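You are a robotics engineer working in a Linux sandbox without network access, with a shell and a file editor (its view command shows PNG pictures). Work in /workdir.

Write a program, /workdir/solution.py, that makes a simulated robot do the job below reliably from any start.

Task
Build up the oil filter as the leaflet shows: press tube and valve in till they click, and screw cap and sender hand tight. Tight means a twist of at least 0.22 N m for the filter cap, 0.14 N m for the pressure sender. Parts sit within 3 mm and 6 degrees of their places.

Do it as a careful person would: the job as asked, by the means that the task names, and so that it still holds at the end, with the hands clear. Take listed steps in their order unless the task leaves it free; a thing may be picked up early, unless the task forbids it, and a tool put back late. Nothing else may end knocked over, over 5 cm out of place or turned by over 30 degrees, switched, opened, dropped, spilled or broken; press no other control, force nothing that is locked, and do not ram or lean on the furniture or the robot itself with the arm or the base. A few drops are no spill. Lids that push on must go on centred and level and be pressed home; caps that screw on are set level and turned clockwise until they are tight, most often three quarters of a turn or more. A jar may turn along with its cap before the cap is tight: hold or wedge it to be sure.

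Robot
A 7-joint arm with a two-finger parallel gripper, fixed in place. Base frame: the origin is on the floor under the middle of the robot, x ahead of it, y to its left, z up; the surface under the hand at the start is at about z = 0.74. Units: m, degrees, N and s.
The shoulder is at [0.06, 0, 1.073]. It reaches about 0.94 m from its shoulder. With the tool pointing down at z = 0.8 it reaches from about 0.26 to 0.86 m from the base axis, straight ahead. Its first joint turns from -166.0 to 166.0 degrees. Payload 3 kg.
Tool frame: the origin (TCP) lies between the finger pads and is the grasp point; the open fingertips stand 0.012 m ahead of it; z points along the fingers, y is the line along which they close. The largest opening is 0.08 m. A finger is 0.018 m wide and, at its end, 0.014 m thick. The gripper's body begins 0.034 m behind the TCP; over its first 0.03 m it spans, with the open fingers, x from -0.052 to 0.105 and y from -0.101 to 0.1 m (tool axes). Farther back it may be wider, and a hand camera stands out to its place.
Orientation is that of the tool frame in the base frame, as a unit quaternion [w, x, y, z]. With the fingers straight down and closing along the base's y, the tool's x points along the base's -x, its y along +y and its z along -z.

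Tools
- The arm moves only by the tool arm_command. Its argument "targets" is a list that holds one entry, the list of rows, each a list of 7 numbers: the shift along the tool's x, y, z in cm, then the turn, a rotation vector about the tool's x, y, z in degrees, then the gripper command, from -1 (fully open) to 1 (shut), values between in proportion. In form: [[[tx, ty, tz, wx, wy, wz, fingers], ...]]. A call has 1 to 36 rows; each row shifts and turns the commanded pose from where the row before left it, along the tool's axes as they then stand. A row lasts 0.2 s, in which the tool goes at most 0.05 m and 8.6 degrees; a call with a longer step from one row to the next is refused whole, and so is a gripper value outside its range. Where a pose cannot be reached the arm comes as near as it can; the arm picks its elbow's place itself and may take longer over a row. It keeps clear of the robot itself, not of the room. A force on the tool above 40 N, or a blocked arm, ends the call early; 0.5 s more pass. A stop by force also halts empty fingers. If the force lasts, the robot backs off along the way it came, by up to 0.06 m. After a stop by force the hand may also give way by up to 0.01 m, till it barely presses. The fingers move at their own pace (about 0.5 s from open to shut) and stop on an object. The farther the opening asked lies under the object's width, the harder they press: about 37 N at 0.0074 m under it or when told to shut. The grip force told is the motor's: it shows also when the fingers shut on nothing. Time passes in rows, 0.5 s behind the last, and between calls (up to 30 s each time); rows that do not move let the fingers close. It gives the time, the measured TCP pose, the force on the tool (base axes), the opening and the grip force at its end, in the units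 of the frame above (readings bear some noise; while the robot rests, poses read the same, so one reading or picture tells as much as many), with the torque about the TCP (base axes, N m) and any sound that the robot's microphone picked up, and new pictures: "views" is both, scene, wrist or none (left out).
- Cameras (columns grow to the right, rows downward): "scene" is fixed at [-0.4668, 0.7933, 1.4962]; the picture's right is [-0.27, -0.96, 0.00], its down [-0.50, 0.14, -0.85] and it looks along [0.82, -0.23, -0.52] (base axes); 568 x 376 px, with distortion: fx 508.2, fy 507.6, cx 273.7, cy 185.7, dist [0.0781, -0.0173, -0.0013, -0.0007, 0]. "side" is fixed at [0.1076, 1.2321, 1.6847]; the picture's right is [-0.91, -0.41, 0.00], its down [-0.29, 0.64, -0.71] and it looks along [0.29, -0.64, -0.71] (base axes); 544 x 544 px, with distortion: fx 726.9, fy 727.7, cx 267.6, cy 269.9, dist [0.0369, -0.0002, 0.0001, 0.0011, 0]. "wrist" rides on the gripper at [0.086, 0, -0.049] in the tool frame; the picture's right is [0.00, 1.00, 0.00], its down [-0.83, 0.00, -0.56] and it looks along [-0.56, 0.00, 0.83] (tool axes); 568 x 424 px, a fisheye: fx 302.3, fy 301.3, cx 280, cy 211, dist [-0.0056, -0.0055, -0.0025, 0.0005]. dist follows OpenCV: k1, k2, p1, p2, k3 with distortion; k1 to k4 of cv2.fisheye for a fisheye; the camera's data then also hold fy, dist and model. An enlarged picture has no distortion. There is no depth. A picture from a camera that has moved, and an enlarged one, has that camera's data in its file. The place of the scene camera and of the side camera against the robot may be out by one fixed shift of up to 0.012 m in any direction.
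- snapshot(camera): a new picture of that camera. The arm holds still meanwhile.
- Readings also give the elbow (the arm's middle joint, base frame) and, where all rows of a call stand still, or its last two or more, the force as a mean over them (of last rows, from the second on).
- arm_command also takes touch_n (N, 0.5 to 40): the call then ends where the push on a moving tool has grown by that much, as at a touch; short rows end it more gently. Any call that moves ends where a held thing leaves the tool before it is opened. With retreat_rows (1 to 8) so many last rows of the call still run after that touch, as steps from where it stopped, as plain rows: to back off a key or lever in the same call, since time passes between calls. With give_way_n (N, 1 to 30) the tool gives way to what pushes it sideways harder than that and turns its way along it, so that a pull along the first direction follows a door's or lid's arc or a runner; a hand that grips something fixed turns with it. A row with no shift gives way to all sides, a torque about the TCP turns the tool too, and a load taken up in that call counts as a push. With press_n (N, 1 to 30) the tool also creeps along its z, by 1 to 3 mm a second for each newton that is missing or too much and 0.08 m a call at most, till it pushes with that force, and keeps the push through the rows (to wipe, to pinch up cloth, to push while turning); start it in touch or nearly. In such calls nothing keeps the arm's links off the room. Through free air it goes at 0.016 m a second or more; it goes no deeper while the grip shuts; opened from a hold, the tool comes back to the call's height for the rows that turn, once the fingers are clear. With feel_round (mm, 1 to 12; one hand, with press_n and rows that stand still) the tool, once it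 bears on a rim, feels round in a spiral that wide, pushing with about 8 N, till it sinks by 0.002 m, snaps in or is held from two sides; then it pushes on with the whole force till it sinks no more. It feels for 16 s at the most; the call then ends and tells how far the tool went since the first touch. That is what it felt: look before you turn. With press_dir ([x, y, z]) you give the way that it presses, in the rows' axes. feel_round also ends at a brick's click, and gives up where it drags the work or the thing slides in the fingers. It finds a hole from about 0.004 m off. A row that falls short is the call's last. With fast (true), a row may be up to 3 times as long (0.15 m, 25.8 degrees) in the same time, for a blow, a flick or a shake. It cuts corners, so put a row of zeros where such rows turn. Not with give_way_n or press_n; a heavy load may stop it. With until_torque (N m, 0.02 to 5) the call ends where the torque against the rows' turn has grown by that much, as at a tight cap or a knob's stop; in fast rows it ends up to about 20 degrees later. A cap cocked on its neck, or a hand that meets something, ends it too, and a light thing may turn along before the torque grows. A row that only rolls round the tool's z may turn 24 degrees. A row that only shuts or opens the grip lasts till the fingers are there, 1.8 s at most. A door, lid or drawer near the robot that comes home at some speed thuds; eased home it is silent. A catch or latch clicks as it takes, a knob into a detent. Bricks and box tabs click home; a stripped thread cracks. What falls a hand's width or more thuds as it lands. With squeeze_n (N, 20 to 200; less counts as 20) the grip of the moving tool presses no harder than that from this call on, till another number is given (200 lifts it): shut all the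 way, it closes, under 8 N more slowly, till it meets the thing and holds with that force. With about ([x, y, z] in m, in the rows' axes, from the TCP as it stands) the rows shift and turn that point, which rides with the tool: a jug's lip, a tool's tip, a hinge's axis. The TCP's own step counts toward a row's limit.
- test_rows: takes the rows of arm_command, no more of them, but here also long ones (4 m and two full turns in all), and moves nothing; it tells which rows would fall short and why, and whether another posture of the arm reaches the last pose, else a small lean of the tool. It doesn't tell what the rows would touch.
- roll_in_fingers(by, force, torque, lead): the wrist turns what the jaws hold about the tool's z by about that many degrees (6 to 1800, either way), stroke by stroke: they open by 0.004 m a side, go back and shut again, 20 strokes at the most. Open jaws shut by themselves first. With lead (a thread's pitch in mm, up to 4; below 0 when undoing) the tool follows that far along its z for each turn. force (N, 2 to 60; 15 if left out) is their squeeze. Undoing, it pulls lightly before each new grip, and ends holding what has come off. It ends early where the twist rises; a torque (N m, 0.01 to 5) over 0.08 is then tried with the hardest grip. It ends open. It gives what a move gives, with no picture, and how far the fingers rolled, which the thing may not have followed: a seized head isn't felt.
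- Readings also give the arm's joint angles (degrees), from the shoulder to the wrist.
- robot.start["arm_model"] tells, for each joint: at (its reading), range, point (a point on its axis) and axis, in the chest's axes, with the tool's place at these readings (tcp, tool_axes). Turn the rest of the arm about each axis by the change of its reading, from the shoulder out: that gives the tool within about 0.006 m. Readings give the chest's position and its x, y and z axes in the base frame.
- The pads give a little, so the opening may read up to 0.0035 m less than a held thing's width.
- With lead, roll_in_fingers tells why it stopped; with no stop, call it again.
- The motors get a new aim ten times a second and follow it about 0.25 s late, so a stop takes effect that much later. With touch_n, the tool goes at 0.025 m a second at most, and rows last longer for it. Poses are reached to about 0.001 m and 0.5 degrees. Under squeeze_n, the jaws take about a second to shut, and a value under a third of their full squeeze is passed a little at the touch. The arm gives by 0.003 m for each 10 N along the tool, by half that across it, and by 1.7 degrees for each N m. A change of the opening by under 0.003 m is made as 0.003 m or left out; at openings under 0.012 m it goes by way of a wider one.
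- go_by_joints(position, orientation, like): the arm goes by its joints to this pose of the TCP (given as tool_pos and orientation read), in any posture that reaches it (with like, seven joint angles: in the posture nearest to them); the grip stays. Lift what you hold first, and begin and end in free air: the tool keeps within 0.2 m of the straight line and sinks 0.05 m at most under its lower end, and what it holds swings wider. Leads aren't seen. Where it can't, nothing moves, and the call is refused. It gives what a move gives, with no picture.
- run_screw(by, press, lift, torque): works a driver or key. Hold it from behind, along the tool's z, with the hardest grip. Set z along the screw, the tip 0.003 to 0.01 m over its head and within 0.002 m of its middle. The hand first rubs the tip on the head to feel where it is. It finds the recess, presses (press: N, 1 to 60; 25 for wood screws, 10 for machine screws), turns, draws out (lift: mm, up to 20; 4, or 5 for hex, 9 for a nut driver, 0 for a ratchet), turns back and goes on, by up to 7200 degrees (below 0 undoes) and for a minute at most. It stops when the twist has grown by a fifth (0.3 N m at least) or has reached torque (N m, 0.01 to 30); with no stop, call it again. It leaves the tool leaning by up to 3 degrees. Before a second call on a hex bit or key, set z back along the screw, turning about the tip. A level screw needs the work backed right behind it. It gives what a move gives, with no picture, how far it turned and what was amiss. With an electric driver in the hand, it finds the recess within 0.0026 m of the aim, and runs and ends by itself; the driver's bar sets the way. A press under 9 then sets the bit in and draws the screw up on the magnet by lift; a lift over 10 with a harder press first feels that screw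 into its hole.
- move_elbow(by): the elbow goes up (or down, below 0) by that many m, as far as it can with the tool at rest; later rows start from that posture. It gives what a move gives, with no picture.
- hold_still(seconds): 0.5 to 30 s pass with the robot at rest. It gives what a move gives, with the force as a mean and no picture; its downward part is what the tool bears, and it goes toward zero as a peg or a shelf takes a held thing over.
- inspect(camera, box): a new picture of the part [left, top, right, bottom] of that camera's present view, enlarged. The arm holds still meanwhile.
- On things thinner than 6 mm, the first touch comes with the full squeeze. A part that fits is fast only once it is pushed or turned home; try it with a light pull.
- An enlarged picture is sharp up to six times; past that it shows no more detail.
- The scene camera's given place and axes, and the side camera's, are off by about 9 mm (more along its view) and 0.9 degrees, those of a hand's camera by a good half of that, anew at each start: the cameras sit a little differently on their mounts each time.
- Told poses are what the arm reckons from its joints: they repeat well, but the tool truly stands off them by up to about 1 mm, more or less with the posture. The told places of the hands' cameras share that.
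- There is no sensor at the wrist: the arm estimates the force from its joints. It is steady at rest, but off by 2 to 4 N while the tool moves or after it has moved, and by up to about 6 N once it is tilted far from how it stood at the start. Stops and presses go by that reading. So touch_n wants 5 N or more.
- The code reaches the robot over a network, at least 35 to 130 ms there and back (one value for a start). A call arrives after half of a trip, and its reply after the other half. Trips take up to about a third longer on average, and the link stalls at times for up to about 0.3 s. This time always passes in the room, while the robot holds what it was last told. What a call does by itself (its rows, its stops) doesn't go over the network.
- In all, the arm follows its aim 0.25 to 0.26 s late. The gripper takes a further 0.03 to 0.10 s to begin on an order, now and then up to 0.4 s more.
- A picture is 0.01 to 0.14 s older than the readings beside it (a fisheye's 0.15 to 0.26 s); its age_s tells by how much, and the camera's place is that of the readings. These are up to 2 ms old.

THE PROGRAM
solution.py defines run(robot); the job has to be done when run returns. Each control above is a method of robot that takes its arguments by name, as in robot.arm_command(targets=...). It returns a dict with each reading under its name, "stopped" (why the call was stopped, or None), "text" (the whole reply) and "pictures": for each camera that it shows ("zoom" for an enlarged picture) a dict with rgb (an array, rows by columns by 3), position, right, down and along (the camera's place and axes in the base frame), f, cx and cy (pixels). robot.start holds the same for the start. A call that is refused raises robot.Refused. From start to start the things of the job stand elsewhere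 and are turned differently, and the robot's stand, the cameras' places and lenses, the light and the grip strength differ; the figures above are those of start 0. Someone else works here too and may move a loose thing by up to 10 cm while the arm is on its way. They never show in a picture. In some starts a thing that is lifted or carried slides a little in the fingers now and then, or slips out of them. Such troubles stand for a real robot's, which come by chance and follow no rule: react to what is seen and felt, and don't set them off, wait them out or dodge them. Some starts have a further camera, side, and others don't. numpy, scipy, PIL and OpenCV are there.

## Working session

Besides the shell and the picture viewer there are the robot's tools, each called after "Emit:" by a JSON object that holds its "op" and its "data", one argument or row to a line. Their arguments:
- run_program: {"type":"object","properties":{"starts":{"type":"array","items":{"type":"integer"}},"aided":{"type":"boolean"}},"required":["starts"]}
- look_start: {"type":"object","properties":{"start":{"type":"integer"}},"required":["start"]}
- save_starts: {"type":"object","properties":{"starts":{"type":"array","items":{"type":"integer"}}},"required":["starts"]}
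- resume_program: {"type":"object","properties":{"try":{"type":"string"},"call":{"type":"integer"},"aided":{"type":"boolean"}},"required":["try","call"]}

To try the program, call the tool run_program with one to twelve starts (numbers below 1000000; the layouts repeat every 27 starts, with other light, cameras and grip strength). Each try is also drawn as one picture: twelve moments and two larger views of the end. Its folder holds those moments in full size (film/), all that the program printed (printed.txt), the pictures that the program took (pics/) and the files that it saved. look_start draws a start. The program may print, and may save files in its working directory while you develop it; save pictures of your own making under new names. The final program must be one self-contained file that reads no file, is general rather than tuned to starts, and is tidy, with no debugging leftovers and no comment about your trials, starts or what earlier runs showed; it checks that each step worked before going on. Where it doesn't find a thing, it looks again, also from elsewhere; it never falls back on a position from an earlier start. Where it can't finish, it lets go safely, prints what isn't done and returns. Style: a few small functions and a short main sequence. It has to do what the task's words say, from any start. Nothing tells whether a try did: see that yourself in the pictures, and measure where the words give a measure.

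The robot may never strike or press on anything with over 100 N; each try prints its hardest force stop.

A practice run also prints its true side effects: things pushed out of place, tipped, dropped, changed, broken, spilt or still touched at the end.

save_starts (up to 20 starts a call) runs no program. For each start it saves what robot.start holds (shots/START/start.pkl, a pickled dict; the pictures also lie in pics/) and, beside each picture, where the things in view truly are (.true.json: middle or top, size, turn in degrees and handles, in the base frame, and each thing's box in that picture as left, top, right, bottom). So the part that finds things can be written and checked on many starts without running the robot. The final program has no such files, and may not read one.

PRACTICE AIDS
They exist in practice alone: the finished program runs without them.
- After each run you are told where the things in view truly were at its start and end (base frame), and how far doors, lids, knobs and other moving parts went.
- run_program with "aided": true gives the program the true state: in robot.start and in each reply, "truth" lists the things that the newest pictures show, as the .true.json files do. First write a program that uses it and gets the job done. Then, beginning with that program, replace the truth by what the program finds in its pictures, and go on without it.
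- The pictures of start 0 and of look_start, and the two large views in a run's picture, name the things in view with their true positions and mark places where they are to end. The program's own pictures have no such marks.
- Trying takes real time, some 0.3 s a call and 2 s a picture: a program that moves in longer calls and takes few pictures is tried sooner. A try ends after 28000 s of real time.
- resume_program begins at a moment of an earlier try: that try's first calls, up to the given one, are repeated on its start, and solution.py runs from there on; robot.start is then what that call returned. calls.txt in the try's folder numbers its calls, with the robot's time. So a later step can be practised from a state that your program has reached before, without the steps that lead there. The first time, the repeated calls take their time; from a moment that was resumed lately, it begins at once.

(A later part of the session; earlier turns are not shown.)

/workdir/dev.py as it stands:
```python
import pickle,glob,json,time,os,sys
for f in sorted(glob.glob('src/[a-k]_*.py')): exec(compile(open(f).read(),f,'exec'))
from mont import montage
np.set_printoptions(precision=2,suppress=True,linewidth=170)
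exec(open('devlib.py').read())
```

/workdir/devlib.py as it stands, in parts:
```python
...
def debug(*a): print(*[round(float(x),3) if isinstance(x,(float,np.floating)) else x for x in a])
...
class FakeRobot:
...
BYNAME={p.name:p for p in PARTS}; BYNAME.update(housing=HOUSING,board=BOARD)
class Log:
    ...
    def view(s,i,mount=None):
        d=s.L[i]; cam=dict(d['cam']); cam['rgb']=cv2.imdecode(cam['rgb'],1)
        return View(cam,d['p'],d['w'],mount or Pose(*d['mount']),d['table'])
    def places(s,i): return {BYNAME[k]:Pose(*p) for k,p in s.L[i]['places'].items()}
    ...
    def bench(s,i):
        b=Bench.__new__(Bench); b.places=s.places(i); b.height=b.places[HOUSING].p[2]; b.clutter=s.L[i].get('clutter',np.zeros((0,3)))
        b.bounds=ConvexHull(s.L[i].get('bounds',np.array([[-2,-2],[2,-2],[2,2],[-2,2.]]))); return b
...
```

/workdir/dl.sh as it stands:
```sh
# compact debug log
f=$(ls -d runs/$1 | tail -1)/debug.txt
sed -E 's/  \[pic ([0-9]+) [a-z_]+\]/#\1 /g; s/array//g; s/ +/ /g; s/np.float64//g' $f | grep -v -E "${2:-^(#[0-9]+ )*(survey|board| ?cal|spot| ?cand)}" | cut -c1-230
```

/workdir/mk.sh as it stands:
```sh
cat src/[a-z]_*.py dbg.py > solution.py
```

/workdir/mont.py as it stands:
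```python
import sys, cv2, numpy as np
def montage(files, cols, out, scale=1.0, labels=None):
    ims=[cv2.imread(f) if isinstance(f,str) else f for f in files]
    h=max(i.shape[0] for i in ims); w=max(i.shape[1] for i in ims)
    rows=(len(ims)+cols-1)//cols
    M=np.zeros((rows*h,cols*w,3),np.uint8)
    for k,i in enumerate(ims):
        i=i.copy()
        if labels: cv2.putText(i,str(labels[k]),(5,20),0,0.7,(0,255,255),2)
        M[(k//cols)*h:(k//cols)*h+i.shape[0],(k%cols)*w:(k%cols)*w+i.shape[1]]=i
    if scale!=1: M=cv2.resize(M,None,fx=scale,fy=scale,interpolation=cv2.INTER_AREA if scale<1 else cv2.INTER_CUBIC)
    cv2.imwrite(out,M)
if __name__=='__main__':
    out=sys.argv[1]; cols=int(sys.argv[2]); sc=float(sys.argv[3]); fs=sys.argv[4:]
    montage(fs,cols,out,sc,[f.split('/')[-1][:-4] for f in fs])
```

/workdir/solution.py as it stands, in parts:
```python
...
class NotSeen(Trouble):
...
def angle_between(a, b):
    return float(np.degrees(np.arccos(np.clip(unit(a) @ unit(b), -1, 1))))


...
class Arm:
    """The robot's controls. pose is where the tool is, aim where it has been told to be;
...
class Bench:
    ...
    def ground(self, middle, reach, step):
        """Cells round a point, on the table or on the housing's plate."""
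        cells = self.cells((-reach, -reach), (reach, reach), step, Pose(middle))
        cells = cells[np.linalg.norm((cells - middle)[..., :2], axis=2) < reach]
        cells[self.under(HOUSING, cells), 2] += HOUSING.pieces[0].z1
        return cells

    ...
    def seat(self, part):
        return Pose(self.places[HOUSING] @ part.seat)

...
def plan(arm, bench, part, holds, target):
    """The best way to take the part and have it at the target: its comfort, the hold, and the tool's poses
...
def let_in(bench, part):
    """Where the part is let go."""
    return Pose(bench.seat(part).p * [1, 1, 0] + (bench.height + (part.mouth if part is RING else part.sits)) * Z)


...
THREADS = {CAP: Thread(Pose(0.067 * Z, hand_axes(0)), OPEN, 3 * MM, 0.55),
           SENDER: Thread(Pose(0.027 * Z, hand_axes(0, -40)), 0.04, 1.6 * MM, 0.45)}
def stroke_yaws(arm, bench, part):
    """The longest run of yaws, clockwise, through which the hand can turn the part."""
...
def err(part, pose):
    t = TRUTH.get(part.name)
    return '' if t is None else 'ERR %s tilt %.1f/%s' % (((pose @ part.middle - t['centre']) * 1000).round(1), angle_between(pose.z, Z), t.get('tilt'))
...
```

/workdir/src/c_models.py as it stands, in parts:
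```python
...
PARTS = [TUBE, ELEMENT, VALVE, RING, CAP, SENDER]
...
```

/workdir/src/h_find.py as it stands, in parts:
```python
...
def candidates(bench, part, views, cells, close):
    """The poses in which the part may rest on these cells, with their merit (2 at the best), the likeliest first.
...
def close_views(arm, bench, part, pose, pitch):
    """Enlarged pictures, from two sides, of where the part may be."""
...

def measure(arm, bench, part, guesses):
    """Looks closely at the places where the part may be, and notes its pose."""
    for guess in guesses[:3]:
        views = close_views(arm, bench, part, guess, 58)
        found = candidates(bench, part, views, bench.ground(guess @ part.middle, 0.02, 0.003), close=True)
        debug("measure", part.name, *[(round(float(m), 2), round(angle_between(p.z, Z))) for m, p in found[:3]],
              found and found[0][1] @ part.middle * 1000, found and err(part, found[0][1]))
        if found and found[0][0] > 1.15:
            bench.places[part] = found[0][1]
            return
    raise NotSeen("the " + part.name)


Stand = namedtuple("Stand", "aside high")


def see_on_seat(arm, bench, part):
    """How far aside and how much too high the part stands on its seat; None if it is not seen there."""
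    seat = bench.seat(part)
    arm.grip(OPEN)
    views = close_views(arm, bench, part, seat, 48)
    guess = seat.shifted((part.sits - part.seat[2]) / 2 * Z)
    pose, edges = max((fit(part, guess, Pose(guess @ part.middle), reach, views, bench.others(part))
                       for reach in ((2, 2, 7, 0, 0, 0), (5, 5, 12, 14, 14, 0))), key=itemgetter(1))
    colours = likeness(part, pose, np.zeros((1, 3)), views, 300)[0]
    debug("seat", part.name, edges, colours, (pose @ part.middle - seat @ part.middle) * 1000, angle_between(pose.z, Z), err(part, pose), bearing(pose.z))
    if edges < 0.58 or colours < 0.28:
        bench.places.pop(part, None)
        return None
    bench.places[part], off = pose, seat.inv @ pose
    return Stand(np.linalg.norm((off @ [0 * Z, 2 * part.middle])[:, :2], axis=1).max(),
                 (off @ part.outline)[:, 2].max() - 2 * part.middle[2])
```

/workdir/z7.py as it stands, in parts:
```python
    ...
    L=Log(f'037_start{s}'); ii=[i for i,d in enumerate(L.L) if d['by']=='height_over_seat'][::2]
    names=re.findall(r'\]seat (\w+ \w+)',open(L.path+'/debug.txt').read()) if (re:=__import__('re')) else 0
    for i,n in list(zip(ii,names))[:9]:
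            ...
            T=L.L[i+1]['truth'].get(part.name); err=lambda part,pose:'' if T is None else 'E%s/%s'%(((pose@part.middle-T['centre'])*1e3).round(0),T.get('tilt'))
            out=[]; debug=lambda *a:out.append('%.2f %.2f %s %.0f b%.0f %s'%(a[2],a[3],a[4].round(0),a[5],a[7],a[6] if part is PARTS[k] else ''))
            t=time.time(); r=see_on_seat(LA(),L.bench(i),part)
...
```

```bash
cd /workdir && cat runs/041_start18/printed.txt | head -20; ls runs/041_start18; cat > z9.py <<'E'
# offline: seat checks on logs, with the next part as a negative
exec(open('dev.py').read())
import re
class LA:
    def grip(s,o): pass
for run in sys.argv[1:]:
    L=Log(run); ii=[i for i,d in enumerate(L.L) if d['by']=='see_on_seat'][::2]
    names=re.findall(r'\]seat (\w+ \w+)',open(L.path+'/debug.txt').read())
    for i,n in list(zip(ii,names))[:12]:
        V=[L.view(i),L.view(i+1)]; close_views=lambda *a:V
        k=PARTS.index(BYNAME[n])
        for part in PARTS[k:k+2]:
            T=L.L[i+1]['truth'].get(part.name); err=lambda part,pose:'' if T is None else 'E%s/%s'%(((pose@part.middle-T['centre'])*1e3).round(0),T.get('tilt'))
            out=[]; debug=lambda *a:out.append('%.2f %.2f %s %.0f b%.0f %s'%(a[2],a[3],a[4].round(0),a[5],a[7],a[6] if part is PARTS[k] else ''))
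            t=time.time(); r=see_on_seat(LA(),L.bench(i),part)
            print(run,i,'+' if part is PARTS[k] else ' -',part.name[-6:],r and np.array(r)*1e3,' | '.join(out),'%.0fs'%(time.time()-t))
E
sed -i 's/for reach in ((2, 2, 7, 0, 0, 0), (5, 5, 12, 14, 14, 0)))/for reach in ((2, 2, 7, 0, 0, 0), (5, 5, 12, 14, 14, 0), (14, 14, 12, 8, 8, 0)))/' src/h_find.py
(OMP_NUM_THREADS=1 python z9.py 041_start18 041_start14 041_start33 > v/bl0.txt 2>&1 & OMP_NUM_THREADS=1 python z9.py 041_start12 041_start19 041_start25 041_start32 > v/bl1.txt 2>&1; wait); cat v/bl0.txt v/bl1.txt
```

```text
centre tube: it did not go in
centre tube: there is no place to look from
centre tube: there is no place to look from
sealing ring: the hand cannot get at it
sealing ring: the hand cannot get at it
sealing ring: the hand cannot get at it
sealing ring: the hand cannot get at it
sealing ring: the hand cannot get at it
sealing ring: the hand cannot get at it
sealing ring: the hand cannot get at it
sealing ring: the hand cannot get at it
sealing ring: the hand cannot get at it
sealing ring: the hand cannot get at it
not done: sealing ring, filter cap, pressure sender
calls.txt
debug.txt
film
film.png
log.pkl
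pics
printed.txt
solution.py
041_start18 36 + e tube None 0.24 -0.03 [3. 1. 2.] 8 b-2 E[-162.  138.   11.]/0 1s
041_start18 36  - lement None 0.24 0.01 [-0. -2. -2.] 4 b-159  1s
041_start18 47 + e tube [13.92  9.27] 0.92 0.55 [ -8. -11.   9.] 1 b85 E[-0. -1. -2.]/1 1s
041_start18 47  - lement None 0.34 -0.00 [ 5.  5. -1.] 1 b85  1s
041_start18 76 + e tube [14.43  9.8 ] 0.91 0.56 [ -8. -12.  10.] 1 b90 E[-0. -1. -1.]/1 1s
041_start18 76  - lement None 0.37 0.01 [ 5.  4. -8.] 1 b143  1s
041_start18 117 + e tube [14.43  9.75] 0.91 0.56 [ -8. -12.  10.] 1 b91 E[-0. -1. -1.]/1 1s
041_start18 117  - lement None 0.35 -0.01 [ 5.  4. -1.] 1 b82  1s
041_start18 123 + e tube [ 0.51 -0.19] 0.83 0.50 [ 0.  0. -0.] 0 b-127 E[-1. -0. -1.]/0 1s
041_start18 123  - lement None 0.21 -0.01 [ 2. -1.  4.] 1 b159  1s
041_start18 134 + lement [ 1.41 -0.18] 0.94 0.69 [ 1.  1. -0.] 0 b-136 E[-0. -1. -1.]/0 1s
041_start18 134  -  valve None 0.55 -0.23 [ -1.  -2. -13.] 9 b66  1s
041_start18 145 +  valve [1.61 0.6 ] 0.90 0.79 [1. 1. 0.] 3 b-97 E[-0. -0. -1.]/0 1s
041_start18 145  - g ring None 0.47 0.01 [ 6. -2.  5.] 11 b68  1s
041_start18 152 + g ring None 0.38 -0.00 [1. 0. 5.] 0 b17 E[-127.  223.   20.]/0 1s
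041_start18 152  - er cap None 0.35 0.00 [ -1. -13.   2.] 8 b96  3s
041_start18 159 + g ring None 0.41 0.01 [5. 2. 4.] 8 b28 E[-122.  225.   19.]/0 1s
041_start18 159  - er cap None 0.32 -0.00 [ -1. -14.   3.] 6 b101  3s
041_start18 166 + g ring None 0.39 0.01 [5. 2. 3.] 8 b26 E[-122.  225.   19.]/0 1s
041_start18 166  - er cap None 0.28 0.02 [ 7. -7.  0.] 3 b-151  2s
041_start18 173 + g ring None 0.43 0.00 [1. 1. 5.] 0 b29 E[-127.  224.   20.]/0 1s
041_start18 173  - er cap None 0.29 0.03 [ 7. -8.  2.] 2 b-121  2s
041_start18 180 + g ring None 0.43 0.01 [6. 2. 3.] 8 b27 E[-122.  225.   19.]/0 1s
041_start18 180  - er cap None 0.30 0.01 [ 7. -7.  2.] 1 b-136  2s
041_start14 16 + e tube [ 1.32 -0.06] 0.79 0.51 [ 1.  1. -0.] 0 b-51 E[ 1. -1.  0.]/0 1s
041_start14 16  - lement None 0.31 -0.02 [ 2. -1.  0.] 0 b157  1s
041_start14 27 + lement [ 1.22 -0.54] 0.89 0.60 [ 1.  0. -1.] 0 b140 E[ 0. -1. -0.]/0 1s
041_start14 27  -  valve None 0.50 -0.21 [ -2.  -1. -12.] 9 b26  1s
041_start14 38 +  valve [1.82 0.31] 0.92 0.81 [ 1.  1. -1.] 5 b-131 E[ 1. -1. -1.]/0 1s
041_start14 38  - g ring None 0.42 0.00 [ 7.  2. -0.] 8 b43  1s
041_start14 45 + g ring None 0.37 -0.00 [1. 1. 2.] 1 b-52 E[-135.  195.   18.]/0 1s
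041_start14 45  - er cap None 0.29 0.02 [  0. -12.  -1.] 8 b93  2s
041_start14 52 + g ring None 0.40 0.00 [1. 1. 5.] 0 b60 E[-135.  195.   22.]/0 1s
041_start14 52  - er cap None 0.30 0.06 [ 7. -7.  5.] 1 b174  2s
041_start14 59 + g ring None 0.38 -0.00 [1. 1. 3.] 1 b-139 E[-135.  195.   20.]/0 1s
041_start14 59  - er cap None 0.31 0.06 [ 7. -7.  5.] 1 b164  2s
041_start14 66 + g ring None 0.35 -0.00 [0. 1. 3.] 1 b-132 E[-136.  196.   19.]/0 1s
041_start14 66  - er cap None 0.31 0.01 [ -1. -14.   3.] 5 b102  2s
041_start14 73 + g ring None 0.41 0.00 [5. 1. 4.] 8 b17 E[-131.  196.   21.]/0 1s
041_start14 73  - er cap None 0.33 -0.00 [ -2. -14.   4.] 9 b109  3s
041_start14 80 + g ring None 0.39 0.00 [6. 1. 2.] 8 b7 E[-129.  196.   19.]/0 1s
041_start14 80  - er cap None 0.30 0.00 [  1. -12.   1.] 8 b84  3s
041_start14 87 + g ring None 0.37 0.00 [5. 1. 3.] 6 b18 E[-131.  196.   19.]/0 1s
041_start14 87  - er cap None 0.32 0.00 [ -2. -13.   3.] 7 b107  3s
041_start14 94 + g ring None 0.37 0.00 [1. 0. 4.] 1 b-88 E[-135.  195.   20.]/0 1s
041_start14 94  - er cap None 0.32 0.01 [  0. -12.   2.] 8 b87  3s
041_start14 101 + g ring None 0.37 -0.00 [0. 1. 3.] 1 b-138 E[-135.  195.   20.]/0 1s
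041_start14 101  - er cap None 0.30 0.05 [ 7. -7.  5.] 1 b154  3s
041_start33 38 + e tube [0.64 0.94] 0.86 0.51 [ 0. -0.  1.] 0 b-76 E[ 0. -2.  0.]/0 1s
041_start33 38  - lement None 0.26 -0.02 [ 2. -3.  2.] 3 b-146  1s
041_start33 49 + lement [ 1.75 -0.64] 0.94 0.58 [ 1.  1. -1.] 0 b-119 E[ 0. -0. -1.]/0 1s
041_start33 49  -  valve None 0.60 -0.19 [ -2.  -0. -13.] 9 b25  1s
041_start33 60 +  valve [0.37 0.26] 0.85 0.77 [0. 0. 0.] 1 b-93 E[ 0. -1. -1.]/0 1s
041_start33 60  - g ring None 0.39 -0.00 [0. 0. 4.] 0 b-149  1s
041_start33 67 + g ring None 0.38 0.00 [6. 2. 2.] 9 b39 E[-157.  226.   18.]/0 1s
041_start33 67  - er cap None 0.34 0.03 [ -0. -13.   0.] 6 b99  3s
041_start33 74 + g ring None 0.36 0.00 [5. 1. 3.] 7 b6 E[-158.  225.   19.]/0 1s
041_start33 74  - er cap None 0.33 0.04 [ -0. -13.   2.] 9 b97  3s
041_start33 81 + g ring None 0.42 -0.00 [0. 1. 5.] 0 b126 E[-163.  224.   21.]/0 1s
041_start33 81  - er cap None 0.34 0.02 [  0. -12.   1.] 8 b95  3s
041_start33 88 + g ring None 0.42 -0.00 [1. 1. 5.] 1 b-95 E[-162.  224.   20.]/0 1s
041_start33 88  - er cap None 0.33 0.03 [  1. -11.   1.] 7 b92  3s
041_start33 95 + g ring None 0.37 0.00 [6. 4. 2.] 8 b30 E[-157.  227.   17.]/0 1s
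041_start33 95  - er cap None 0.34 0.04 [ -0. -12.   1.] 9 b98  3s
041_start33 102 + g ring None 0.38 0.00 [6. 3. 1.] 8 b27 E[-157.  227.   17.]/0 1s
041_start33 102  - er cap None 0.34 0.03 [  0. -13.   2.] 9 b97  3s
041_start33 109 + g ring None 0.32 0.00 [5. 2. 2.] 6 b22 E[-158.  226.   18.]/0 1s
041_start33 109  - er cap None 0.34 0.03 [  1. -12.   1.] 7 b91  3s
041_start33 116 + g ring None 0.43 -0.00 [1. 1. 5.] 1 b157 E[-162.  225.   20.]/0 1s
041_start33 116  - er cap None 0.34 0.03 [  0. -13.   2.] 8 b98  3s
041_start33 123 + g ring None 0.38 -0.00 [0. 1. 5.] 0 b-106 E[-163.  224.   20.]/0 1s
041_start33 123  - er cap None 0.33 0.03 [ -1. -13.   2.] 8 b111  3s
041_start12 22 + e tube [ 1.29 -0.75] 0.81 0.55 [ 1.  1. -1.] 0 b-92 E[ 1. -0. -1.]/0 1s
041_start12 22  - lement None 0.20 -0.00 [ 3. -2. -0.] 2 b-132  1s
041_start12 33 + lement [1.17 0.12] 0.96 0.67 [-1.  1. -0.] 0 b-70 E[-0. -0. -0.]/0 1s
041_start12 33  -  valve None 0.66 -0.23 [ -1.  -2. -12.] 6 b50  1s
041_start12 44 +  valve [ 1.25 -0.12] 0.89 0.77 [ 1.  1. -0.] 0 b-2 E[ 1.  0. -1.]/0 1s
041_start12 44  - g ring None 0.36 -0.00 [1. 1. 3.] 0 b-16  1s
041_start12 62 + g ring [ 2.74 17.68] 0.93 0.63 [ 2. -1.  9.] 16 b-33 E[-0.  0. -0.]/17 2s
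041_start12 62  - er cap None 0.40 0.06 [10. -6.  4.] 2 b-135  3s
041_start12 64 + g ring [0.59 0.78] 0.95 0.60 [-0.  0.  0.] 1 b-43 E[ 0. -0.  0.]/0 1s
041_start12 64  - er cap None 0.35 0.04 [ 1.  0. -1.] 0 b-125  3s
041_start12 75 + er cap [0.63 8.12] 0.90 0.62 [-0.  0.  8.] 0 b-30 E[-1. -1. -1.]/0 5s
041_start12 75  - sender None 0.22 -0.00 [-4.  1.  1.] 1 b-4  2s
041_start12 77 + er cap [ 0.7  -0.43] 0.84 0.65 [ 0.  0. -1.] 0 b-126 E[-0. -0. -0.]/0 4s
041_start12 77  - sender None 0.23 -0.00 [-3.  0.  0.] 10 b117  2s
041_start12 88 + sender [0.63 6.43] 0.92 0.77 [-0.  1.  6.] 0 b-63 E[-0.  0. -0.]/0 3s
041_start12 90 + sender [0.48 2.43] 0.81 0.74 [ 0. -0.  2.] 0 b-78 E[ 0. -1.  2.]/0 3s
041_start19 37 + e tube [ 0.35 -0.07] 0.89 0.52 [-0. -0. -0.] 0 b-89 E[-0.  0.  0.]/0 1s
041_start19 37  - lement None 0.22 0.00 [ 0. -2.  1.] 1 b142  1s
041_start19 48 + lement [ 0.38 -0.29] 0.95 0.62 [ 0.  0. -0.] 0 b-121 E[-0.  0. -0.]/0 1s
041_start19 48  -  valve None 0.56 -0.18 [ -0.  -3. -12.] 8 b87  1s
041_start19 59 +  valve [0.98 0.79] 0.91 0.82 [-0.  0. -0.] 5 b-140 E[-0.  0. -0.]/0 1s
041_start19 59  - g ring None 0.38 0.00 [4. 3. 4.] 1 b-167  1s
041_start19 66 + g ring None 0.40 0.00 [4. 2. 4.] 9 b61 E[-142.  161.   20.]/0 1s
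041_start19 66  - er cap None 0.30 -0.07 [ -0. -12.   1.] 9 b89  3s
041_start19 73 + g ring None 0.35 0.00 [5. 2. 3.] 8 b40 E[-141.  161.   19.]/0 1s
041_start19 73  - er cap None 0.30 -0.07 [  1. -11.  -2.] 6 b68  3s
041_start19 80 + g ring None 0.39 0.00 [1. 3. 6.] 1 b-91 E[-146.  163.   22.]/0 1s
041_start19 80  - er cap None 0.30 -0.09 [  1. -12.   1.] 8 b86  3s
041_start19 87 + g ring None 0.41 -0.00 [-0.  0.  5.] 1 b11 E[-146.  159.   21.]/0 1s
041_start19 87  - er cap None 0.30 -0.08 [ -1. -14.   3.] 7 b99  3s
041_start19 94 + g ring None 0.41 -0.00 [1. 1. 4.] 1 b6 E[-146.  160.   20.]/0 1s
041_start19 94  - er cap None 0.30 -0.07 [  0. -12.  -1.] 7 b93  3s
041_start19 101 + g ring None 0.36 0.00 [6. 3. 1.] 7 b34 E[-140.  162.   17.]/0 1s
041_start19 101  - er cap None 0.29 -0.08 [  0. -13.   0.] 6 b107  3s
041_start19 108 + g ring None 0.41 0.00 [0. 0. 5.] 0 b-39 E[-146.  159.   21.]/0 1s
041_start19 108  - er cap None 0.30 -0.07 [ -1. -13.   1.] 7 b101  3s
041_start19 115 + g ring None 0.37 0.00 [0. 4. 6.] 1 b-111 E[-146.  163.   22.]/0 1s
041_start19 115  - er cap None 0.31 -0.08 [  0. -12.   0.] 7 b89  3s
041_start19 122 + g ring None 0.34 0.00 [5. 2. 3.] 7 b33 E[-141.  161.   19.]/0 1s
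041_start19 122  - er cap None 0.30 -0.08 [  1. -11.  -0.] 8 b86  2s
041_start25 36 + e tube [1.23 0.46] 0.86 0.53 [-1. -0.  0.] 0 b-29 E[-0. -1.  1.]/0 1s
041_start25 36  - lement None 0.20 0.00 [ 1. -1.  1.] 0 b-170  1s
041_start25 47 + lement [1.07 0.33] 0.95 0.71 [-1.  0.  0.] 0 b-55 E[ 1. -0.  1.]/0 1s
041_start25 47  -  valve None 0.68 -0.19 [ -1.  -1. -13.] 8 b60  1s
041_start25 58 +  valve [0.99 0.52] 0.92 0.77 [-1.  0.  0.] 0 b-69 E[-0. -0.  0.]/0 1s
041_start25 58  - g ring None 0.39 0.00 [3. 2. 5.] 0 b61  1s
041_start25 65 + g ring None 0.36 0.00 [4. 3. 3.] 9 b38 E[-84. 220.  19.]/0 1s
041_start25 65  - er cap None 0.29 0.04 [ 7. -6.  2.] 1 b-8  3s
041_start25 72 + g ring None 0.39 0.00 [3. 2. 3.] 2 b14 E[-84. 220.  20.]/0 1s
041_start25 72  - er cap None 0.31 -0.01 [  0. -11.  -0.] 7 b87  3s
041_start25 79 + g ring None 0.39 0.00 [4. 2. 3.] 3 b6 E[-84. 219.  19.]/0 1s
041_start25 79  - er cap None 0.32 0.02 [ -0. -12.   1.] 7 b94  3s
041_start25 86 + g ring None 0.40 0.00 [4. 2. 3.] 13 b78 E[-84. 219.  20.]/0 1s
041_start25 86  - er cap None 0.29 0.00 [ -1. -13.   1.] 7 b102  2s
041_start25 93 + g ring None 0.43 0.00 [3. 2. 2.] 5 b36 E[-84. 219.  19.]/0 1s
041_start25 93  - er cap None 0.32 0.01 [ -1. -12.   2.] 7 b97  3s
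041_start25 100 + g ring None 0.35 0.00 [4. 2. 4.] 0 b84 E[-84. 220.  21.]/0 1s
041_start25 100  - er cap None 0.31 0.00 [  0. -12.   1.] 7 b87  3s
041_start25 107 + g ring None 0.37 0.00 [4. 2. 3.] 2 b-1 E[-84. 220.  20.]/0 1s
041_start25 107  - er cap None 0.31 0.05 [10. -4. -2.] 3 b3  3s
041_start25 114 + g ring None 0.37 0.00 [3. 2. 3.] 4 b5 E[-84. 219.  19.]/0 1s
041_start25 114  - er cap None 0.32 0.05 [10. -5. -0.] 3 b12  3s
041_start25 121 + g ring None 0.37 0.00 [3. 5. 2.] 10 b25 E[-85. 223.  19.]/0 1s
041_start25 121  - er cap None 0.30 0.03 [10. -6. -0.] 3 b-5  2s
041_start32 22 + e tube [1.09 2.09] 0.79 0.54 [1. 0. 2.] 1 b-117 E[1. 2. 3.]/0 1s
041_start32 22  - lement None 0.28 -0.01 [ 3. -6. -3.] 10 b-108  1s
041_start32 33 + lement [0.48 0.15] 0.96 0.68 [0. 0. 0.] 0 b-111 E[1. 1. 1.]/0 1s
041_start32 33  -  valve None 0.69 -0.18 [ -0.  -1. -13.] 8 b63  1s
041_start32 44 +  valve [0.71 1.54] 0.91 0.79 [-0.  0.  1.] 4 b-174 E[0. 1. 1.]/0 1s
041_start32 44  - g ring None 0.50 0.01 [ 3.  8. -2.] 12 b108  1s
041_start32 51 + g ring None 0.40 0.00 [6. 1. 3.] 9 b11 E[-74. 198.  20.]/0 1s
041_start32 51  - er cap None 0.31 0.03 [-6. 10.  1.] 1 b156  2s
041_start32 58 + g ring None 0.35 0.00 [6. 2. 2.] 10 b24 E[-74. 199.  18.]/0 1s
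041_start32 58  - er cap None 0.30 -0.03 [-11.   1.  -0.] 11 b10  3s
041_start32 71 + g ring None 0.40 0.00 [6. 1. 3.] 8 b12 E[-75. 198.  20.]/0 1s
041_start32 71  - er cap None 0.28 0.05 [-8.  5. -0.] 4 b-131  3s
041_start32 78 + g ring None 0.39 0.00 [6. 1. 2.] 9 b2 E[-74. 198.  19.]/0 1s
041_start32 78  - er cap None 0.29 0.00 [ -4. -13.   3.] 7 b84  3s
041_start32 85 + g ring None 0.37 0.00 [6. 1. 2.] 9 b11 E[-74. 198.  18.]/0 1s
041_start32 85  - er cap None 0.33 -0.02 [-11.   0.  -3.] 5 b51  3s
041_start32 92 + g ring None 0.38 0.00 [6. 1. 3.] 9 b12 E[-75. 198.  20.]/0 1s
041_start32 92  - er cap None 0.30 -0.00 [ -3. -12.   3.] 8 b69  3s
041_start32 99 + g ring None 0.39 0.00 [6. 2. 2.] 9 b27 E[-75. 199.  19.]/0 1s
041_start32 99  - er cap None 0.28 -0.05 [-12.   0.  -2.] 8 b5  3s
041_start32 106 + g ring None 0.38 0.00 [6. 1. 3.] 10 b29 E[-74. 198.  20.]/0 1s
041_start32 106  - er cap None 0.30 -0.02 [ -5. -12.   1.] 4 b114  3s
041_start32 113 + g ring None 0.42 0.00 [2. 4. 4.] 10 b20 E[-79. 201.  21.]/0 1s
041_start32 113  - er cap None 0.28 0.03 [ -3. -12.   2.] 7 b75  3s
```

```bash
cd /workdir && python - <<'E'
s=open('src/h_find.py').read()
a=s.index('def measure(arm'); b=s.index('Stand = ')
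s=s[:a]+'''def measure(arm, bench, part, guesses):
    """Looks closely at the places where the part may be, and notes its pose."""
    for guess in guesses[:3]:
        with suppress(NoWay):
            views = close_views(arm, bench, part, guess, 58)
            found = candidates(bench, part, views, bench.ground(guess @ part.middle, 0.02, 0.003), close=True)
            debug("measure", part.name, *[(round(float(m), 2), round(angle_between(p.z, Z))) for m, p in found[:3]], found and found[0][1] @ part.middle * 1000, found and err(part, found[0][1]))
            if found and found[0][0] > 1.15:
                bench.places[part] = found[0][1]
                return
    raise NotSeen("the " + part.name)


'''+s[b:]
open('src/h_find.py','w').write(s)
E
cat > sanity.py <<'E'
# offline: plan for the parts still loose at the last survey of a run
exec(open('dev.py').read())
for run in sys.argv[1:]:
    L=Log(run); s=int(run.split('start')[1]); arm=Arm(FakeRobot(s))
    i=[i for i,d in enumerate(L.L) if d['tag']=='close_views' and d['by']=='measure'][-1]
    b=L.bench(i); out=[]
    for part in PARTS[3:]:
        e=plan(arm,b,part,part.holds,let_in(b,part))[0]; b.places[part]=b.seat(part)
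        out.append('%s %.2f'%(part.name[-6:],e))
        if part in THREADS:
            debug=lambda *a:None
            try: out.append('stroke %d'%len(stroke_yaws(arm,b,part)))
            except NoWay as e: out.append(str(e))
    print(run,*out)
E
(OMP_NUM_THREADS=1 python sanity.py 041_start18 041_start14 041_start33 > v/bl0.txt 2>&1 & OMP_NUM_THREADS=1 python sanity.py 041_start19 041_start25 041_start32 041_start35 > v/bl1.txt 2>&1; wait); cat v/bl0.txt v/bl1.txt; sh mk.sh; python -c "import ast;ast.parse(open('solution.py').read())"
```

```text
041_start18 g ring 0.70 er cap 0.88 stroke 35 sender 0.93 stroke 16
041_start14 g ring 0.18 er cap 0.88 stroke 35 sender 0.52 stroke 16
041_start33 g ring 0.18 er cap 0.88 stroke 35 sender 0.93 stroke 16
041_start19 g ring 0.19 er cap 0.88 stroke 35 sender 0.93 stroke 16
041_start25 g ring 0.76 er cap 0.88 stroke 35 sender 0.74 stroke 16
041_start32 g ring 0.19 er cap 0.88 stroke 35 sender 0.86 stroke 14
041_start35 g ring 0.18 er cap 0.80 stroke 35 sender 0.94 stroke 16
```

Emit:
{"op": "run_program", "data": {
  "starts": [28,59,60,34,62,41,45,46,49,52,13,15],
  "aided": true
}}

```text
start 28: the program ran to its end; ended at 837 s after 388 calls; force stops 0; side effects: none; picture: runs/042_start28/film.png
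truly, at the start (base frame, m): filter element middle [0.357, 0.433, 0.771], turned 43.0 degrees; sealing ring middle [0.597, 0.272, 0.766], turned -67.0 degrees; centre tube middle [0.679, 0.333, 0.783], turned -67.0 degrees; bypass valve middle [0.518, 0.553, 0.751], turned -130.0 degrees; filter cap middle [0.597, 0.496, 0.773], turned -173.0 degrees; pressure sender middle [0.783, 0.242, 0.751], turned 40.0 degrees; slim relay middle [0.194, 0.681, 0.763], turned -45.0 degrees; cube relay middle [0.234, 0.721, 0.763], turned -45.0 degrees; cube relay middle [0.158, 0.718, 0.763], turned -45.0 degrees
truly, at the end (base frame, m): filter element middle [0.477, 0.456, 0.807], turned 36.0 degrees; sealing ring middle [0.477, 0.456, 0.782], turned 26.0 degrees; centre tube middle [0.477, 0.456, 0.803], turned -50.0 degrees; bypass valve middle [0.477, 0.456, 0.842], turned -112.0 degrees; filter cap middle [0.477, 0.456, 0.831], turned -18.0 degrees; pressure sender middle [0.534, 0.4, 0.79], turned -113.0 degrees; parts board middle [0.634, 0.288, 0.752], turned -67.0 degrees; leaflet middle [0.712, 0.65, 0.873], turned -45.0 degrees; slim relay middle [0.194, 0.681, 0.763], turned -45.0 degrees; cube relay middle [0.234, 0.721, 0.763], turned -45.0 degrees; fuse puller middle [0.274, 0.76, 0.765], turned -45.0 degrees
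the filter is built up

start 59: the program ran to its end; ended at 860 s after 410 calls; force stops 0; side effects: none; picture: runs/042_start59/film.png
truly, at the start (base frame, m): filter element middle [0.404, 0.445, 0.771], turned -66.0 degrees; sealing ring middle [0.629, 0.26, 0.766], turned -46.0 degrees; centre tube middle [0.683, 0.346, 0.783], turned -46.0 degrees; bypass valve middle [0.626, 0.548, 0.751], turned 170.0 degrees; filter cap middle [0.455, 0.579, 0.773], turned -171.0 degrees; pressure sender middle [0.584, 0.526, 0.751], turned -173.0 degrees; parts board middle [0.658, 0.288, 0.752], turned -46.0 degrees
truly, at the end (base frame, m): filter element middle [0.548, 0.456, 0.807], turned -80.0 degrees; sealing ring middle [0.548, 0.456, 0.782], turned 11.0 degrees; centre tube middle [0.548, 0.456, 0.803], turned -33.0 degrees; bypass valve middle [0.548, 0.456, 0.842], turned -172.0 degrees; filter cap middle [0.548, 0.456, 0.831], turned -35.0 degrees; pressure sender middle [0.604, 0.4, 0.79], turned -129.0 degrees; parts board middle [0.658, 0.288, 0.752], turned -46.0 degrees; leaflet middle [0.792, 0.582, 0.873], turned -43.0 degrees; slim relay middle [0.265, 0.681, 0.763], turned -45.0 degrees; cube relay middle [0.304, 0.721, 0.763], turned -45.0 degrees; fuse puller middle [0.344, 0.76, 0.765], turned -45.0 degrees
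filter element: the fingers did not close on it
the filter is built up

start 60: the program ran to its end; ended at 2438 s after 1075 calls; force stops 0; side effects: none; picture: runs/042_start60/film.png
truly, at the start (base frame, m): filter element middle [0.28, 0.53, 0.771], turned 56.0 degrees; sealing ring middle [0.569, 0.373, 0.766], turned -41.0 degrees; centre tube middle [0.616, 0.463, 0.783], turned -41.0 degrees; bypass valve middle [0.461, 0.581, 0.757], turned 163.0 degrees; filter cap middle [0.383, 0.75, 0.773], turned -109.0 degrees; pressure sender middle [0.429, 0.534, 0.757], turned -145.0 degrees
truly, at the end (base frame, m): filter element middle [0.407, 0.598, 0.807], turned 47.0 degrees; sealing ring middle [0.569, 0.372, 0.766], turned -42.0 degrees; centre tube middle [0.406, 0.598, 0.803], turned 128.0 degrees; bypass valve middle [0.248, 0.397, 0.751], turned -33.0 degrees; filter cap middle [0.383, 0.75, 0.773], turned -109.0 degrees; pressure sender middle [0.137, 0.547, 0.751], turned -3.0 degrees; parts board middle [0.595, 0.402, 0.752], turned -42.0 degrees; leaflet middle [0.664, 0.752, 0.873], turned -36.0 degrees; slim relay middle [0.123, 0.822, 0.763], turned -45.0 degrees; cube relay middle [0.163, 0.862, 0.763], turned -45.0 degrees; fuse puller middle [0.203, 0.902, 0.765], turned -45.0 degrees; relay carrier middle [0.145, 0.88, 0.748], turned -45.0 degrees; cube relay middle [0.087, 0.859, 0.763], turned -45.0 degrees; slim relay middle [0.126, 0.899, 0.763], turned -45.0 degrees
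centre tube: the arm was stopped on its way: the held thing left the tool; the commanded pose is now the measured one
filter element: it slipped out of the fingers
bypass valve: the bypass valve was not found
bypass valve: the bypass valve was not found
bypass valve: the bypass valve was not found
bypass valve: the bypass valve was not found
bypass valve: the bypass valve was not found
bypass valve: the bypass valve was not found
bypass valve: the bypass valve was not found
bypass valve: the bypass valve was not found
bypass valve: it slipped out of the fingers
bypass valve: the bypass valve was not found
not done: bypass valve, sealing ring, filter cap, pressure sender

start 34: the program ran to its end; ended at 12 s after 6 calls; force stops 0; side effects: none; picture: runs/042_start34/film.png
truly, at the start (base frame, m): filter element middle [0.403, 0.433, 0.771], turned 127.0 degrees; sealing ring middle [0.681, 0.3, 0.766], turned -52.0 degrees; centre tube middle [0.745, 0.38, 0.783], turned -52.0 degrees; bypass valve middle [0.501, 0.322, 0.751], turned 5.0 degrees; filter cap middle [0.587, 0.597, 0.773], turned -117.0 degrees; pressure sender middle [0.669, 0.555, 0.751], turned -74.0 degrees
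truly, at the end (base frame, m): filter element middle [0.403, 0.433, 0.771], turned 127.0 degrees; sealing ring middle [0.681, 0.3, 0.766], turned -52.0 degrees; centre tube middle [0.745, 0.38, 0.783], turned -52.0 degrees; bypass valve middle [0.501, 0.322, 0.751], turned 5.0 degrees; filter cap middle [0.587, 0.597, 0.773], turned -117.0 degrees; pressure sender middle [0.669, 0.555, 0.751], turned -74.0 degrees
the housing was not found
not done: centre tube, filter element, bypass valve, sealing ring, filter cap, pressure sender

start 62: the program ran to its end; ended at 1087 s after 519 calls; force stops 0; side effects: none; picture: runs/042_start62/film.png
truly, at the start (base frame, m): filter element middle [0.346, 0.788, 0.771], turned 114.0 degrees; sealing ring middle [0.576, 0.374, 0.766], turned -60.0 degrees; centre tube middle [0.65, 0.443, 0.783], turned -60.0 degrees; bypass valve middle [0.48, 0.503, 0.757], turned -168.0 degrees; filter cap middle [0.332, 0.658, 0.773], turned -75.0 degrees; pressure sender middle [0.496, 0.62, 0.751], turned 27.0 degrees; slim relay middle [0.123, 0.752, 0.763], turned -45.0 degrees
truly, at the end (base frame, m): filter element middle [0.406, 0.528, 0.807], turned 130.0 degrees; sealing ring middle [0.407, 0.526, 0.823], turned -137.0 degrees; centre tube middle [0.406, 0.527, 0.803], turned -43.0 degrees; bypass valve middle [0.406, 0.527, 0.842], turned -140.0 degrees; filter cap middle [0.332, 0.658, 0.773], turned -75.0 degrees; pressure sender middle [0.186, 0.547, 0.751], turned -19.0 degrees; parts board middle [0.611, 0.394, 0.752], turned -61.0 degrees; leaflet middle [0.62, 0.728, 0.873], turned -43.0 degrees; fuse puller middle [0.203, 0.831, 0.765], turned -45.0 degrees; relay carrier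 middle [0.145, 0.81, 0.748], turned -45.0 degrees
sealing ring: the sealing ring was not found
sealing ring: the sealing ring was not found
sealing ring: the sealing ring was not found
sealing ring: the sealing ring was not found
sealing ring: the sealing ring was not found
sealing ring: the sealing ring was not found
sealing ring: the sealing ring was not found
sealing ring: the sealing ring was not found
sealing ring: the sealing ring was not found
not done: sealing ring, filter cap, pressure sender

start 41: the program ran to its end; ended at 974 s after 494 calls; force stops 0; side effects: none; picture: runs/042_start41/film.png
truly, at the start (base frame, m): filter element middle [0.492, 0.661, 0.771], turned -105.0 degrees; sealing ring middle [0.542, 0.402, 0.766], turned -48.0 degrees; centre tube middle [0.599, 0.486, 0.783], turned -48.0 degrees; bypass valve middle [0.613, 0.58, 0.751], turned 102.0 degrees; filter cap middle [0.272, 0.755, 0.773], turned -134.0 degrees; pressure sender middle [0.647, 0.535, 0.751], turned -17.0 degrees
truly, at the end (base frame, m): filter element middle [0.406, 0.598, 0.807], turned -75.0 degrees; sealing ring middle [0.407, 0.597, 0.782], turned 41.0 degrees; centre tube middle [0.407, 0.598, 0.803], turned -30.0 degrees; bypass valve middle [0.407, 0.598, 0.842], turned 112.0 degrees; filter cap middle [0.407, 0.598, 0.831], turned -19.0 degrees; pressure sender middle [0.463, 0.541, 0.79], turned -110.0 degrees; parts board middle [0.572, 0.428, 0.752], turned -48.0 degrees; leaflet middle [0.65, 0.812, 0.873], turned -45.0 degrees; slim relay middle [0.124, 0.822, 0.763], turned -45.0 degrees; cube relay middle [0.163, 0.862, 0.763], turned -45.0 degrees
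filter element: it is no longer where it was
the filter is built up

start 45: the program ran to its end; ended at 1016 s after 484 calls; force stops 0; side effects: none; picture: runs/042_start45/film.png
truly, at the start (base frame, m): filter element middle [0.599, 0.609, 0.771], turned -91.0 degrees; sealing ring middle [0.568, 0.338, 0.766], turned -40.0 degrees; centre tube middle [0.614, 0.429, 0.783], turned -40.0 degrees; bypass valve middle [0.462, 0.676, 0.751], turned 56.0 degrees; filter cap middle [0.331, 0.421, 0.773], turned -65.0 degrees; pressure sender middle [0.516, 0.438, 0.751], turned 169.0 degrees; slim relay middle [0.159, 0.787, 0.763], turned -45.0 degrees
truly, at the end (base frame, m): filter element middle [0.442, 0.563, 0.807], turned -84.0 degrees; sealing ring middle [0.442, 0.562, 0.782], turned -17.0 degrees; centre tube middle [0.442, 0.562, 0.803], turned -25.0 degrees; bypass valve middle [0.442, 0.562, 0.842], turned 62.0 degrees; filter cap middle [0.442, 0.562, 0.831], turned -112.0 degrees; pressure sender middle [0.499, 0.506, 0.79], turned -114.0 degrees; parts board middle [0.594, 0.369, 0.752], turned -40.0 degrees; leaflet middle [0.644, 0.786, 0.873], turned -44.0 degrees; slim relay middle [0.159, 0.787, 0.763], turned -45.0 degrees; cube relay middle [0.199, 0.827, 0.763], turned -45.0 degrees; fuse puller middle [0.238, 0.866, 0.765], turned -45.0 degrees
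filter cap: it is no longer where it was
the filter is built up

start 46: the program ran to its end; ended at 1424 s after 635 calls; force stops 1, the hardest at 40 N; side effects: none; picture: runs/042_start46/film.png
truly, at the start (base frame, m): filter element middle [0.401, 0.754, 0.771], turned 20.0 degrees; sealing ring middle [0.552, 0.439, 0.766], turned -76.0 degrees; centre tube middle [0.642, 0.487, 0.783], turned -76.0 degrees; bypass valve middle [0.508, 0.597, 0.751], turned -47.0 degrees; filter cap middle [0.35, 0.513, 0.773], turned -76.0 degrees; pressure sender middle [0.478, 0.666, 0.751], turned -71.0 degrees
truly, at the end (base frame, m): filter element middle [0.407, 0.598, 0.807], turned 13.0 degrees; sealing ring middle [0.406, 0.598, 0.782], turned -151.0 degrees; centre tube middle [0.407, 0.598, 0.803], turned 167.0 degrees; bypass valve middle [0.407, 0.598, 0.842], turned 1.0 degrees; filter cap middle [0.407, 0.598, 0.831], turned 135.0 degrees; pressure sender middle [0.463, 0.541, 0.79], turned -111.0 degrees; parts board middle [0.592, 0.45, 0.752], turned -76.0 degrees; leaflet middle [0.634, 0.811, 0.873], turned -48.0 degrees; slim relay middle [0.124, 0.822, 0.763], turned -45.0 degrees; cube relay middle [0.163, 0.862, 0.763], turned -45.0 degrees
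the filter is built up

start 49: the program ran to its end; ended at 971 s after 448 calls; force stops 0; side effects: none; picture: runs/042_start49/film.png
truly, at the start (base frame, m): filter element middle [0.418, 0.725, 0.771], turned -139.0 degrees; sealing ring middle [0.576, 0.301, 0.766], turned -26.0 degrees; centre tube middle [0.597, 0.401, 0.783], turned -26.0 degrees; bypass valve middle [0.481, 0.528, 0.757], turned -175.0 degrees; filter cap middle [0.227, 0.396, 0.773], turned -85.0 degrees; pressure sender middle [0.64, 0.481, 0.751], turned 43.0 degrees; slim relay middle [0.123, 0.752, 0.763], turned -45.0 degrees; cube relay middle [0.087, 0.788, 0.763], turned -45.0 degrees; cube relay middle [0.163, 0.791, 0.763], turned -45.0 degrees; slim relay middle [0.126, 0.828, 0.763], turned -45.0 degrees; relay carrier middle [0.145, 0.81, 0.748], turned -45.0 degrees; fuse puller middle [0.203, 0.831, 0.765], turned -45.0 degrees; cube relay middle [0.166, 0.868, 0.763], turned -45.0 degrees
truly, at the end (base frame, m): filter element middle [0.406, 0.527, 0.807], turned -145.0 degrees; sealing ring middle [0.407, 0.527, 0.782], turned -19.0 degrees; centre tube middle [0.406, 0.527, 0.803], turned -6.0 degrees; bypass valve middle [0.406, 0.527, 0.842], turned -170.0 degrees; filter cap middle [0.406, 0.527, 0.831], turned -2.0 degrees; pressure sender middle [0.463, 0.47, 0.79], turned -105.0 degrees; parts board middle [0.593, 0.336, 0.752], turned -26.0 degrees; leaflet middle [0.66, 0.725, 0.873], turned -45.0 degrees; slim relay middle [0.123, 0.752, 0.763], turned -45.0 degrees; cube relay middle [0.163, 0.791, 0.763], turned -45.0 degrees; fuse puller middle [0.203, 0.831, 0.765], turned -45.0 degrees
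centre tube: it is no longer where it was
the filter is built up

start 52: the program ran to its end; ended at 1440 s after 628 calls; force stops 1, the hardest at 42 N; side effects: none; picture: runs/042_start52/film.png
truly, at the start (base frame, m): filter element middle [0.3, 0.541, 0.771], turned -177.0 degrees; sealing ring middle [0.495, 0.38, 0.766], turned -30.0 degrees; centre tube middle [0.523, 0.478, 0.783], turned -30.0 degrees; bypass valve middle [0.552, 0.664, 0.751], turned -39.0 degrees; filter cap middle [0.461, 0.694, 0.773], turned -114.0 degrees; pressure sender middle [0.467, 0.587, 0.757], turned 178.0 degrees; parts board middle [0.515, 0.415, 0.752], turned -30.0 degrees
truly, at the end (base frame, m): filter element middle [0.406, 0.598, 0.807], turned 177.0 degrees; sealing ring middle [0.406, 0.598, 0.782], turned -34.0 degrees; centre tube middle [0.406, 0.598, 0.803], turned -19.0 degrees; bypass valve middle [0.406, 0.598, 0.842], turned 157.0 degrees; filter cap middle [0.406, 0.598, 0.831], turned -111.0 degrees; pressure sender middle [0.463, 0.541, 0.79], turned -61.0 degrees; parts board middle [0.515, 0.414, 0.752], turned -30.0 degrees; leaflet middle [0.657, 0.79, 0.873], turned -45.0 degrees; slim relay middle [0.123, 0.822, 0.763], turned -45.0 degrees; cube relay middle [0.163, 0.862, 0.763], turned -45.0 degrees
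centre tube: it is no longer where it was
centre tube: it slipped out of the fingers
centre tube: it slipped out of the fingers
pressure sender: it slipped out of the fingers
the filter is built up

start 13: the program ran to its end; ended at 810 s after 418 calls; force stops 0; side effects: none; picture: runs/042_start13/film.png
truly, at the start (base frame, m): filter element middle [0.718, 0.02, 0.771], turned -179.0 degrees; sealing ring middle [0.57, -0.288, 0.766], turned -64.0 degrees; centre tube middle [0.649, -0.223, 0.783], turned -64.0 degrees; bypass valve middle [0.733, -0.294, 0.751], turned -80.0 degrees; filter cap middle [0.673, 0.187, 0.773], turned -144.0 degrees; pressure sender middle [0.505, 0.1, 0.751], turned 86.0 degrees; parts board middle [0.606, -0.27, 0.752], turned -64.0 degrees
truly, at the end (base frame, m): filter element middle [0.61, -0.015, 0.807], turned -172.0 degrees; sealing ring middle [0.61, -0.015, 0.782], turned 38.0 degrees; centre tube middle [0.61, -0.015, 0.803], turned -47.0 degrees; bypass valve middle [0.61, -0.015, 0.842], turned -58.0 degrees; filter cap middle [0.61, -0.015, 0.831], turned -26.0 degrees; pressure sender middle [0.61, -0.095, 0.79], turned -158.0 degrees; parts board middle [0.606, -0.27, 0.752], turned -64.0 degrees; leaflet middle [0.934, -0.035, 0.873], turned -90.0 degrees; slim relay middle [0.569, 0.344, 0.763], turned -90.0 degrees; cube relay middle [0.625, 0.344, 0.763], turned -90.0 degrees; fuse puller middle [0.681, 0.344, 0.765], turned -90.0 degrees
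the filter is built up

start 15: the program ran to its end; ended at 818 s after 375 calls; force stops 0; side effects: none; picture: runs/042_start15/film.png
truly, at the start (base frame, m): filter element middle [0.32, 0.6, 0.771], turned 168.0 degrees; sealing ring middle [0.638, 0.364, 0.766], turned -23.0 degrees; centre tube middle [0.654, 0.464, 0.783], turned -23.0 degrees; bypass valve middle [0.731, 0.52, 0.751], turned 138.0 degrees; filter cap middle [0.599, 0.603, 0.773], turned 86.0 degrees; pressure sender middle [0.468, 0.381, 0.751], turned -119.0 degrees
truly, at the end (base frame, m): filter element middle [0.442, 0.562, 0.807], turned 148.0 degrees; sealing ring middle [0.442, 0.562, 0.782], turned 9.0 degrees; centre tube middle [0.442, 0.562, 0.803], turned -4.0 degrees; bypass valve middle [0.442, 0.562, 0.842], turned -16.0 degrees; filter cap middle [0.442, 0.562, 0.831], turned 2.0 degrees; pressure sender middle [0.498, 0.506, 0.79], turned -154.0 degrees; parts board middle [0.653, 0.401, 0.752], turned -23.0 degrees; leaflet middle [0.685, 0.777, 0.873], turned -45.0 degrees; slim relay middle [0.159, 0.787, 0.763], turned -45.0 degrees; cube relay middle [0.198, 0.827, 0.763], turned -45.0 degrees; fuse puller middle [0.238, 0.866, 0.765], turned -45.0 degrees
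the filter is built up
```

```bash
cd /workdir && cat runs/042_start34/debug.txt | cut -c1-200; cat runs/042_start34/calls.txt; echo; grep -n "=====\|TROUBLE\|seat \|load\|clings\|plan" runs/042_start62/debug.txt | sed -n '/ring/,$p' | head -14 | cut -c1-230
```

```text
  [pic 0 sweep]spot 0.383 [ 0.45 -0.12  0.74] 143.0
  [pic 1 measure_housing]spot 0.305 [ 0.2  -0.13  0.74] 30.0
  [pic 2 measure_housing]  cal 0.018 [ 0.2  -0.14  0.74]
time 25.068
1 0.1 s snapshot
2 3.8 s go_by_joints
3 3.9 s snapshot
4 9.2 s go_by_joints
5 12.3 s go_by_joints
6 12.4 s inspect

101:===== sealing ring set_in None t 828.237
109:plan 0.517 (113, 20, 42, 20)
112:  [pic 52 see_load]load 0.473 [0.47 0.37 0.4  0.34 0.23 0.3 ] tool mm [ 1.15 -0.12 -0.91] deg 5.328 housing 0.842 [2.01 0.56] ERR [-2.1 -0.1 -8.2] tilt 5.2/21
113:  [pic 53 see_load]load 0.423 [0.42 0.34 0.26 0.3  0.18 0.24] tool mm [-0.84  0.03  0.88] deg 1.215 housing 0.85 [ 0.65 -0.32] ERR [-0.7  1.6 -9.1] tilt 1.3/21
114:  [pic 54 see_load]load 0.439 [0.44 0.36 0.26 0.3  0.17 0.23] tool mm [-2.29  0.05 -0.84] deg 1.133 housing 0.882 [ 0.11 -2.13] ERR [-0.1  3.  -7.9] tilt 1.0/21
115:  [pic 55 drop_ring]clings 0.078
116:  [pic 56 close_views]  [pic 57 close_views]seat sealing ring 0.398 -0.019 [0.51 3.57 5.91] 0.981 ERR [  0.4   3.9 -34.5] tilt 1.0/38 -72.936
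117:===== sealing ring set_in None t 957.499
124:TROUBLE the sealing ring was not found None
125:  [pic 67 close_views]  [pic 68 close_views]seat sealing ring 0.403 0.002 [7.06 2.01 2.55] 7.241 ERR [  7.    2.4 -37.8] tilt 7.2/38 33.219
126:===== sealing ring set_in None t 1084.648
143:TROUBLE the sealing ring was not found None
144:  [pic 87 close_views]  [pic 88 close_views]seat sealing ring 0.358 -0.001 [6.21 2.13 3.24] 6.924 ERR [  6.1   2.5 -37.2] tilt 6.9/38 33.416
145:===== sealing ring set_in None t 1385.844
```

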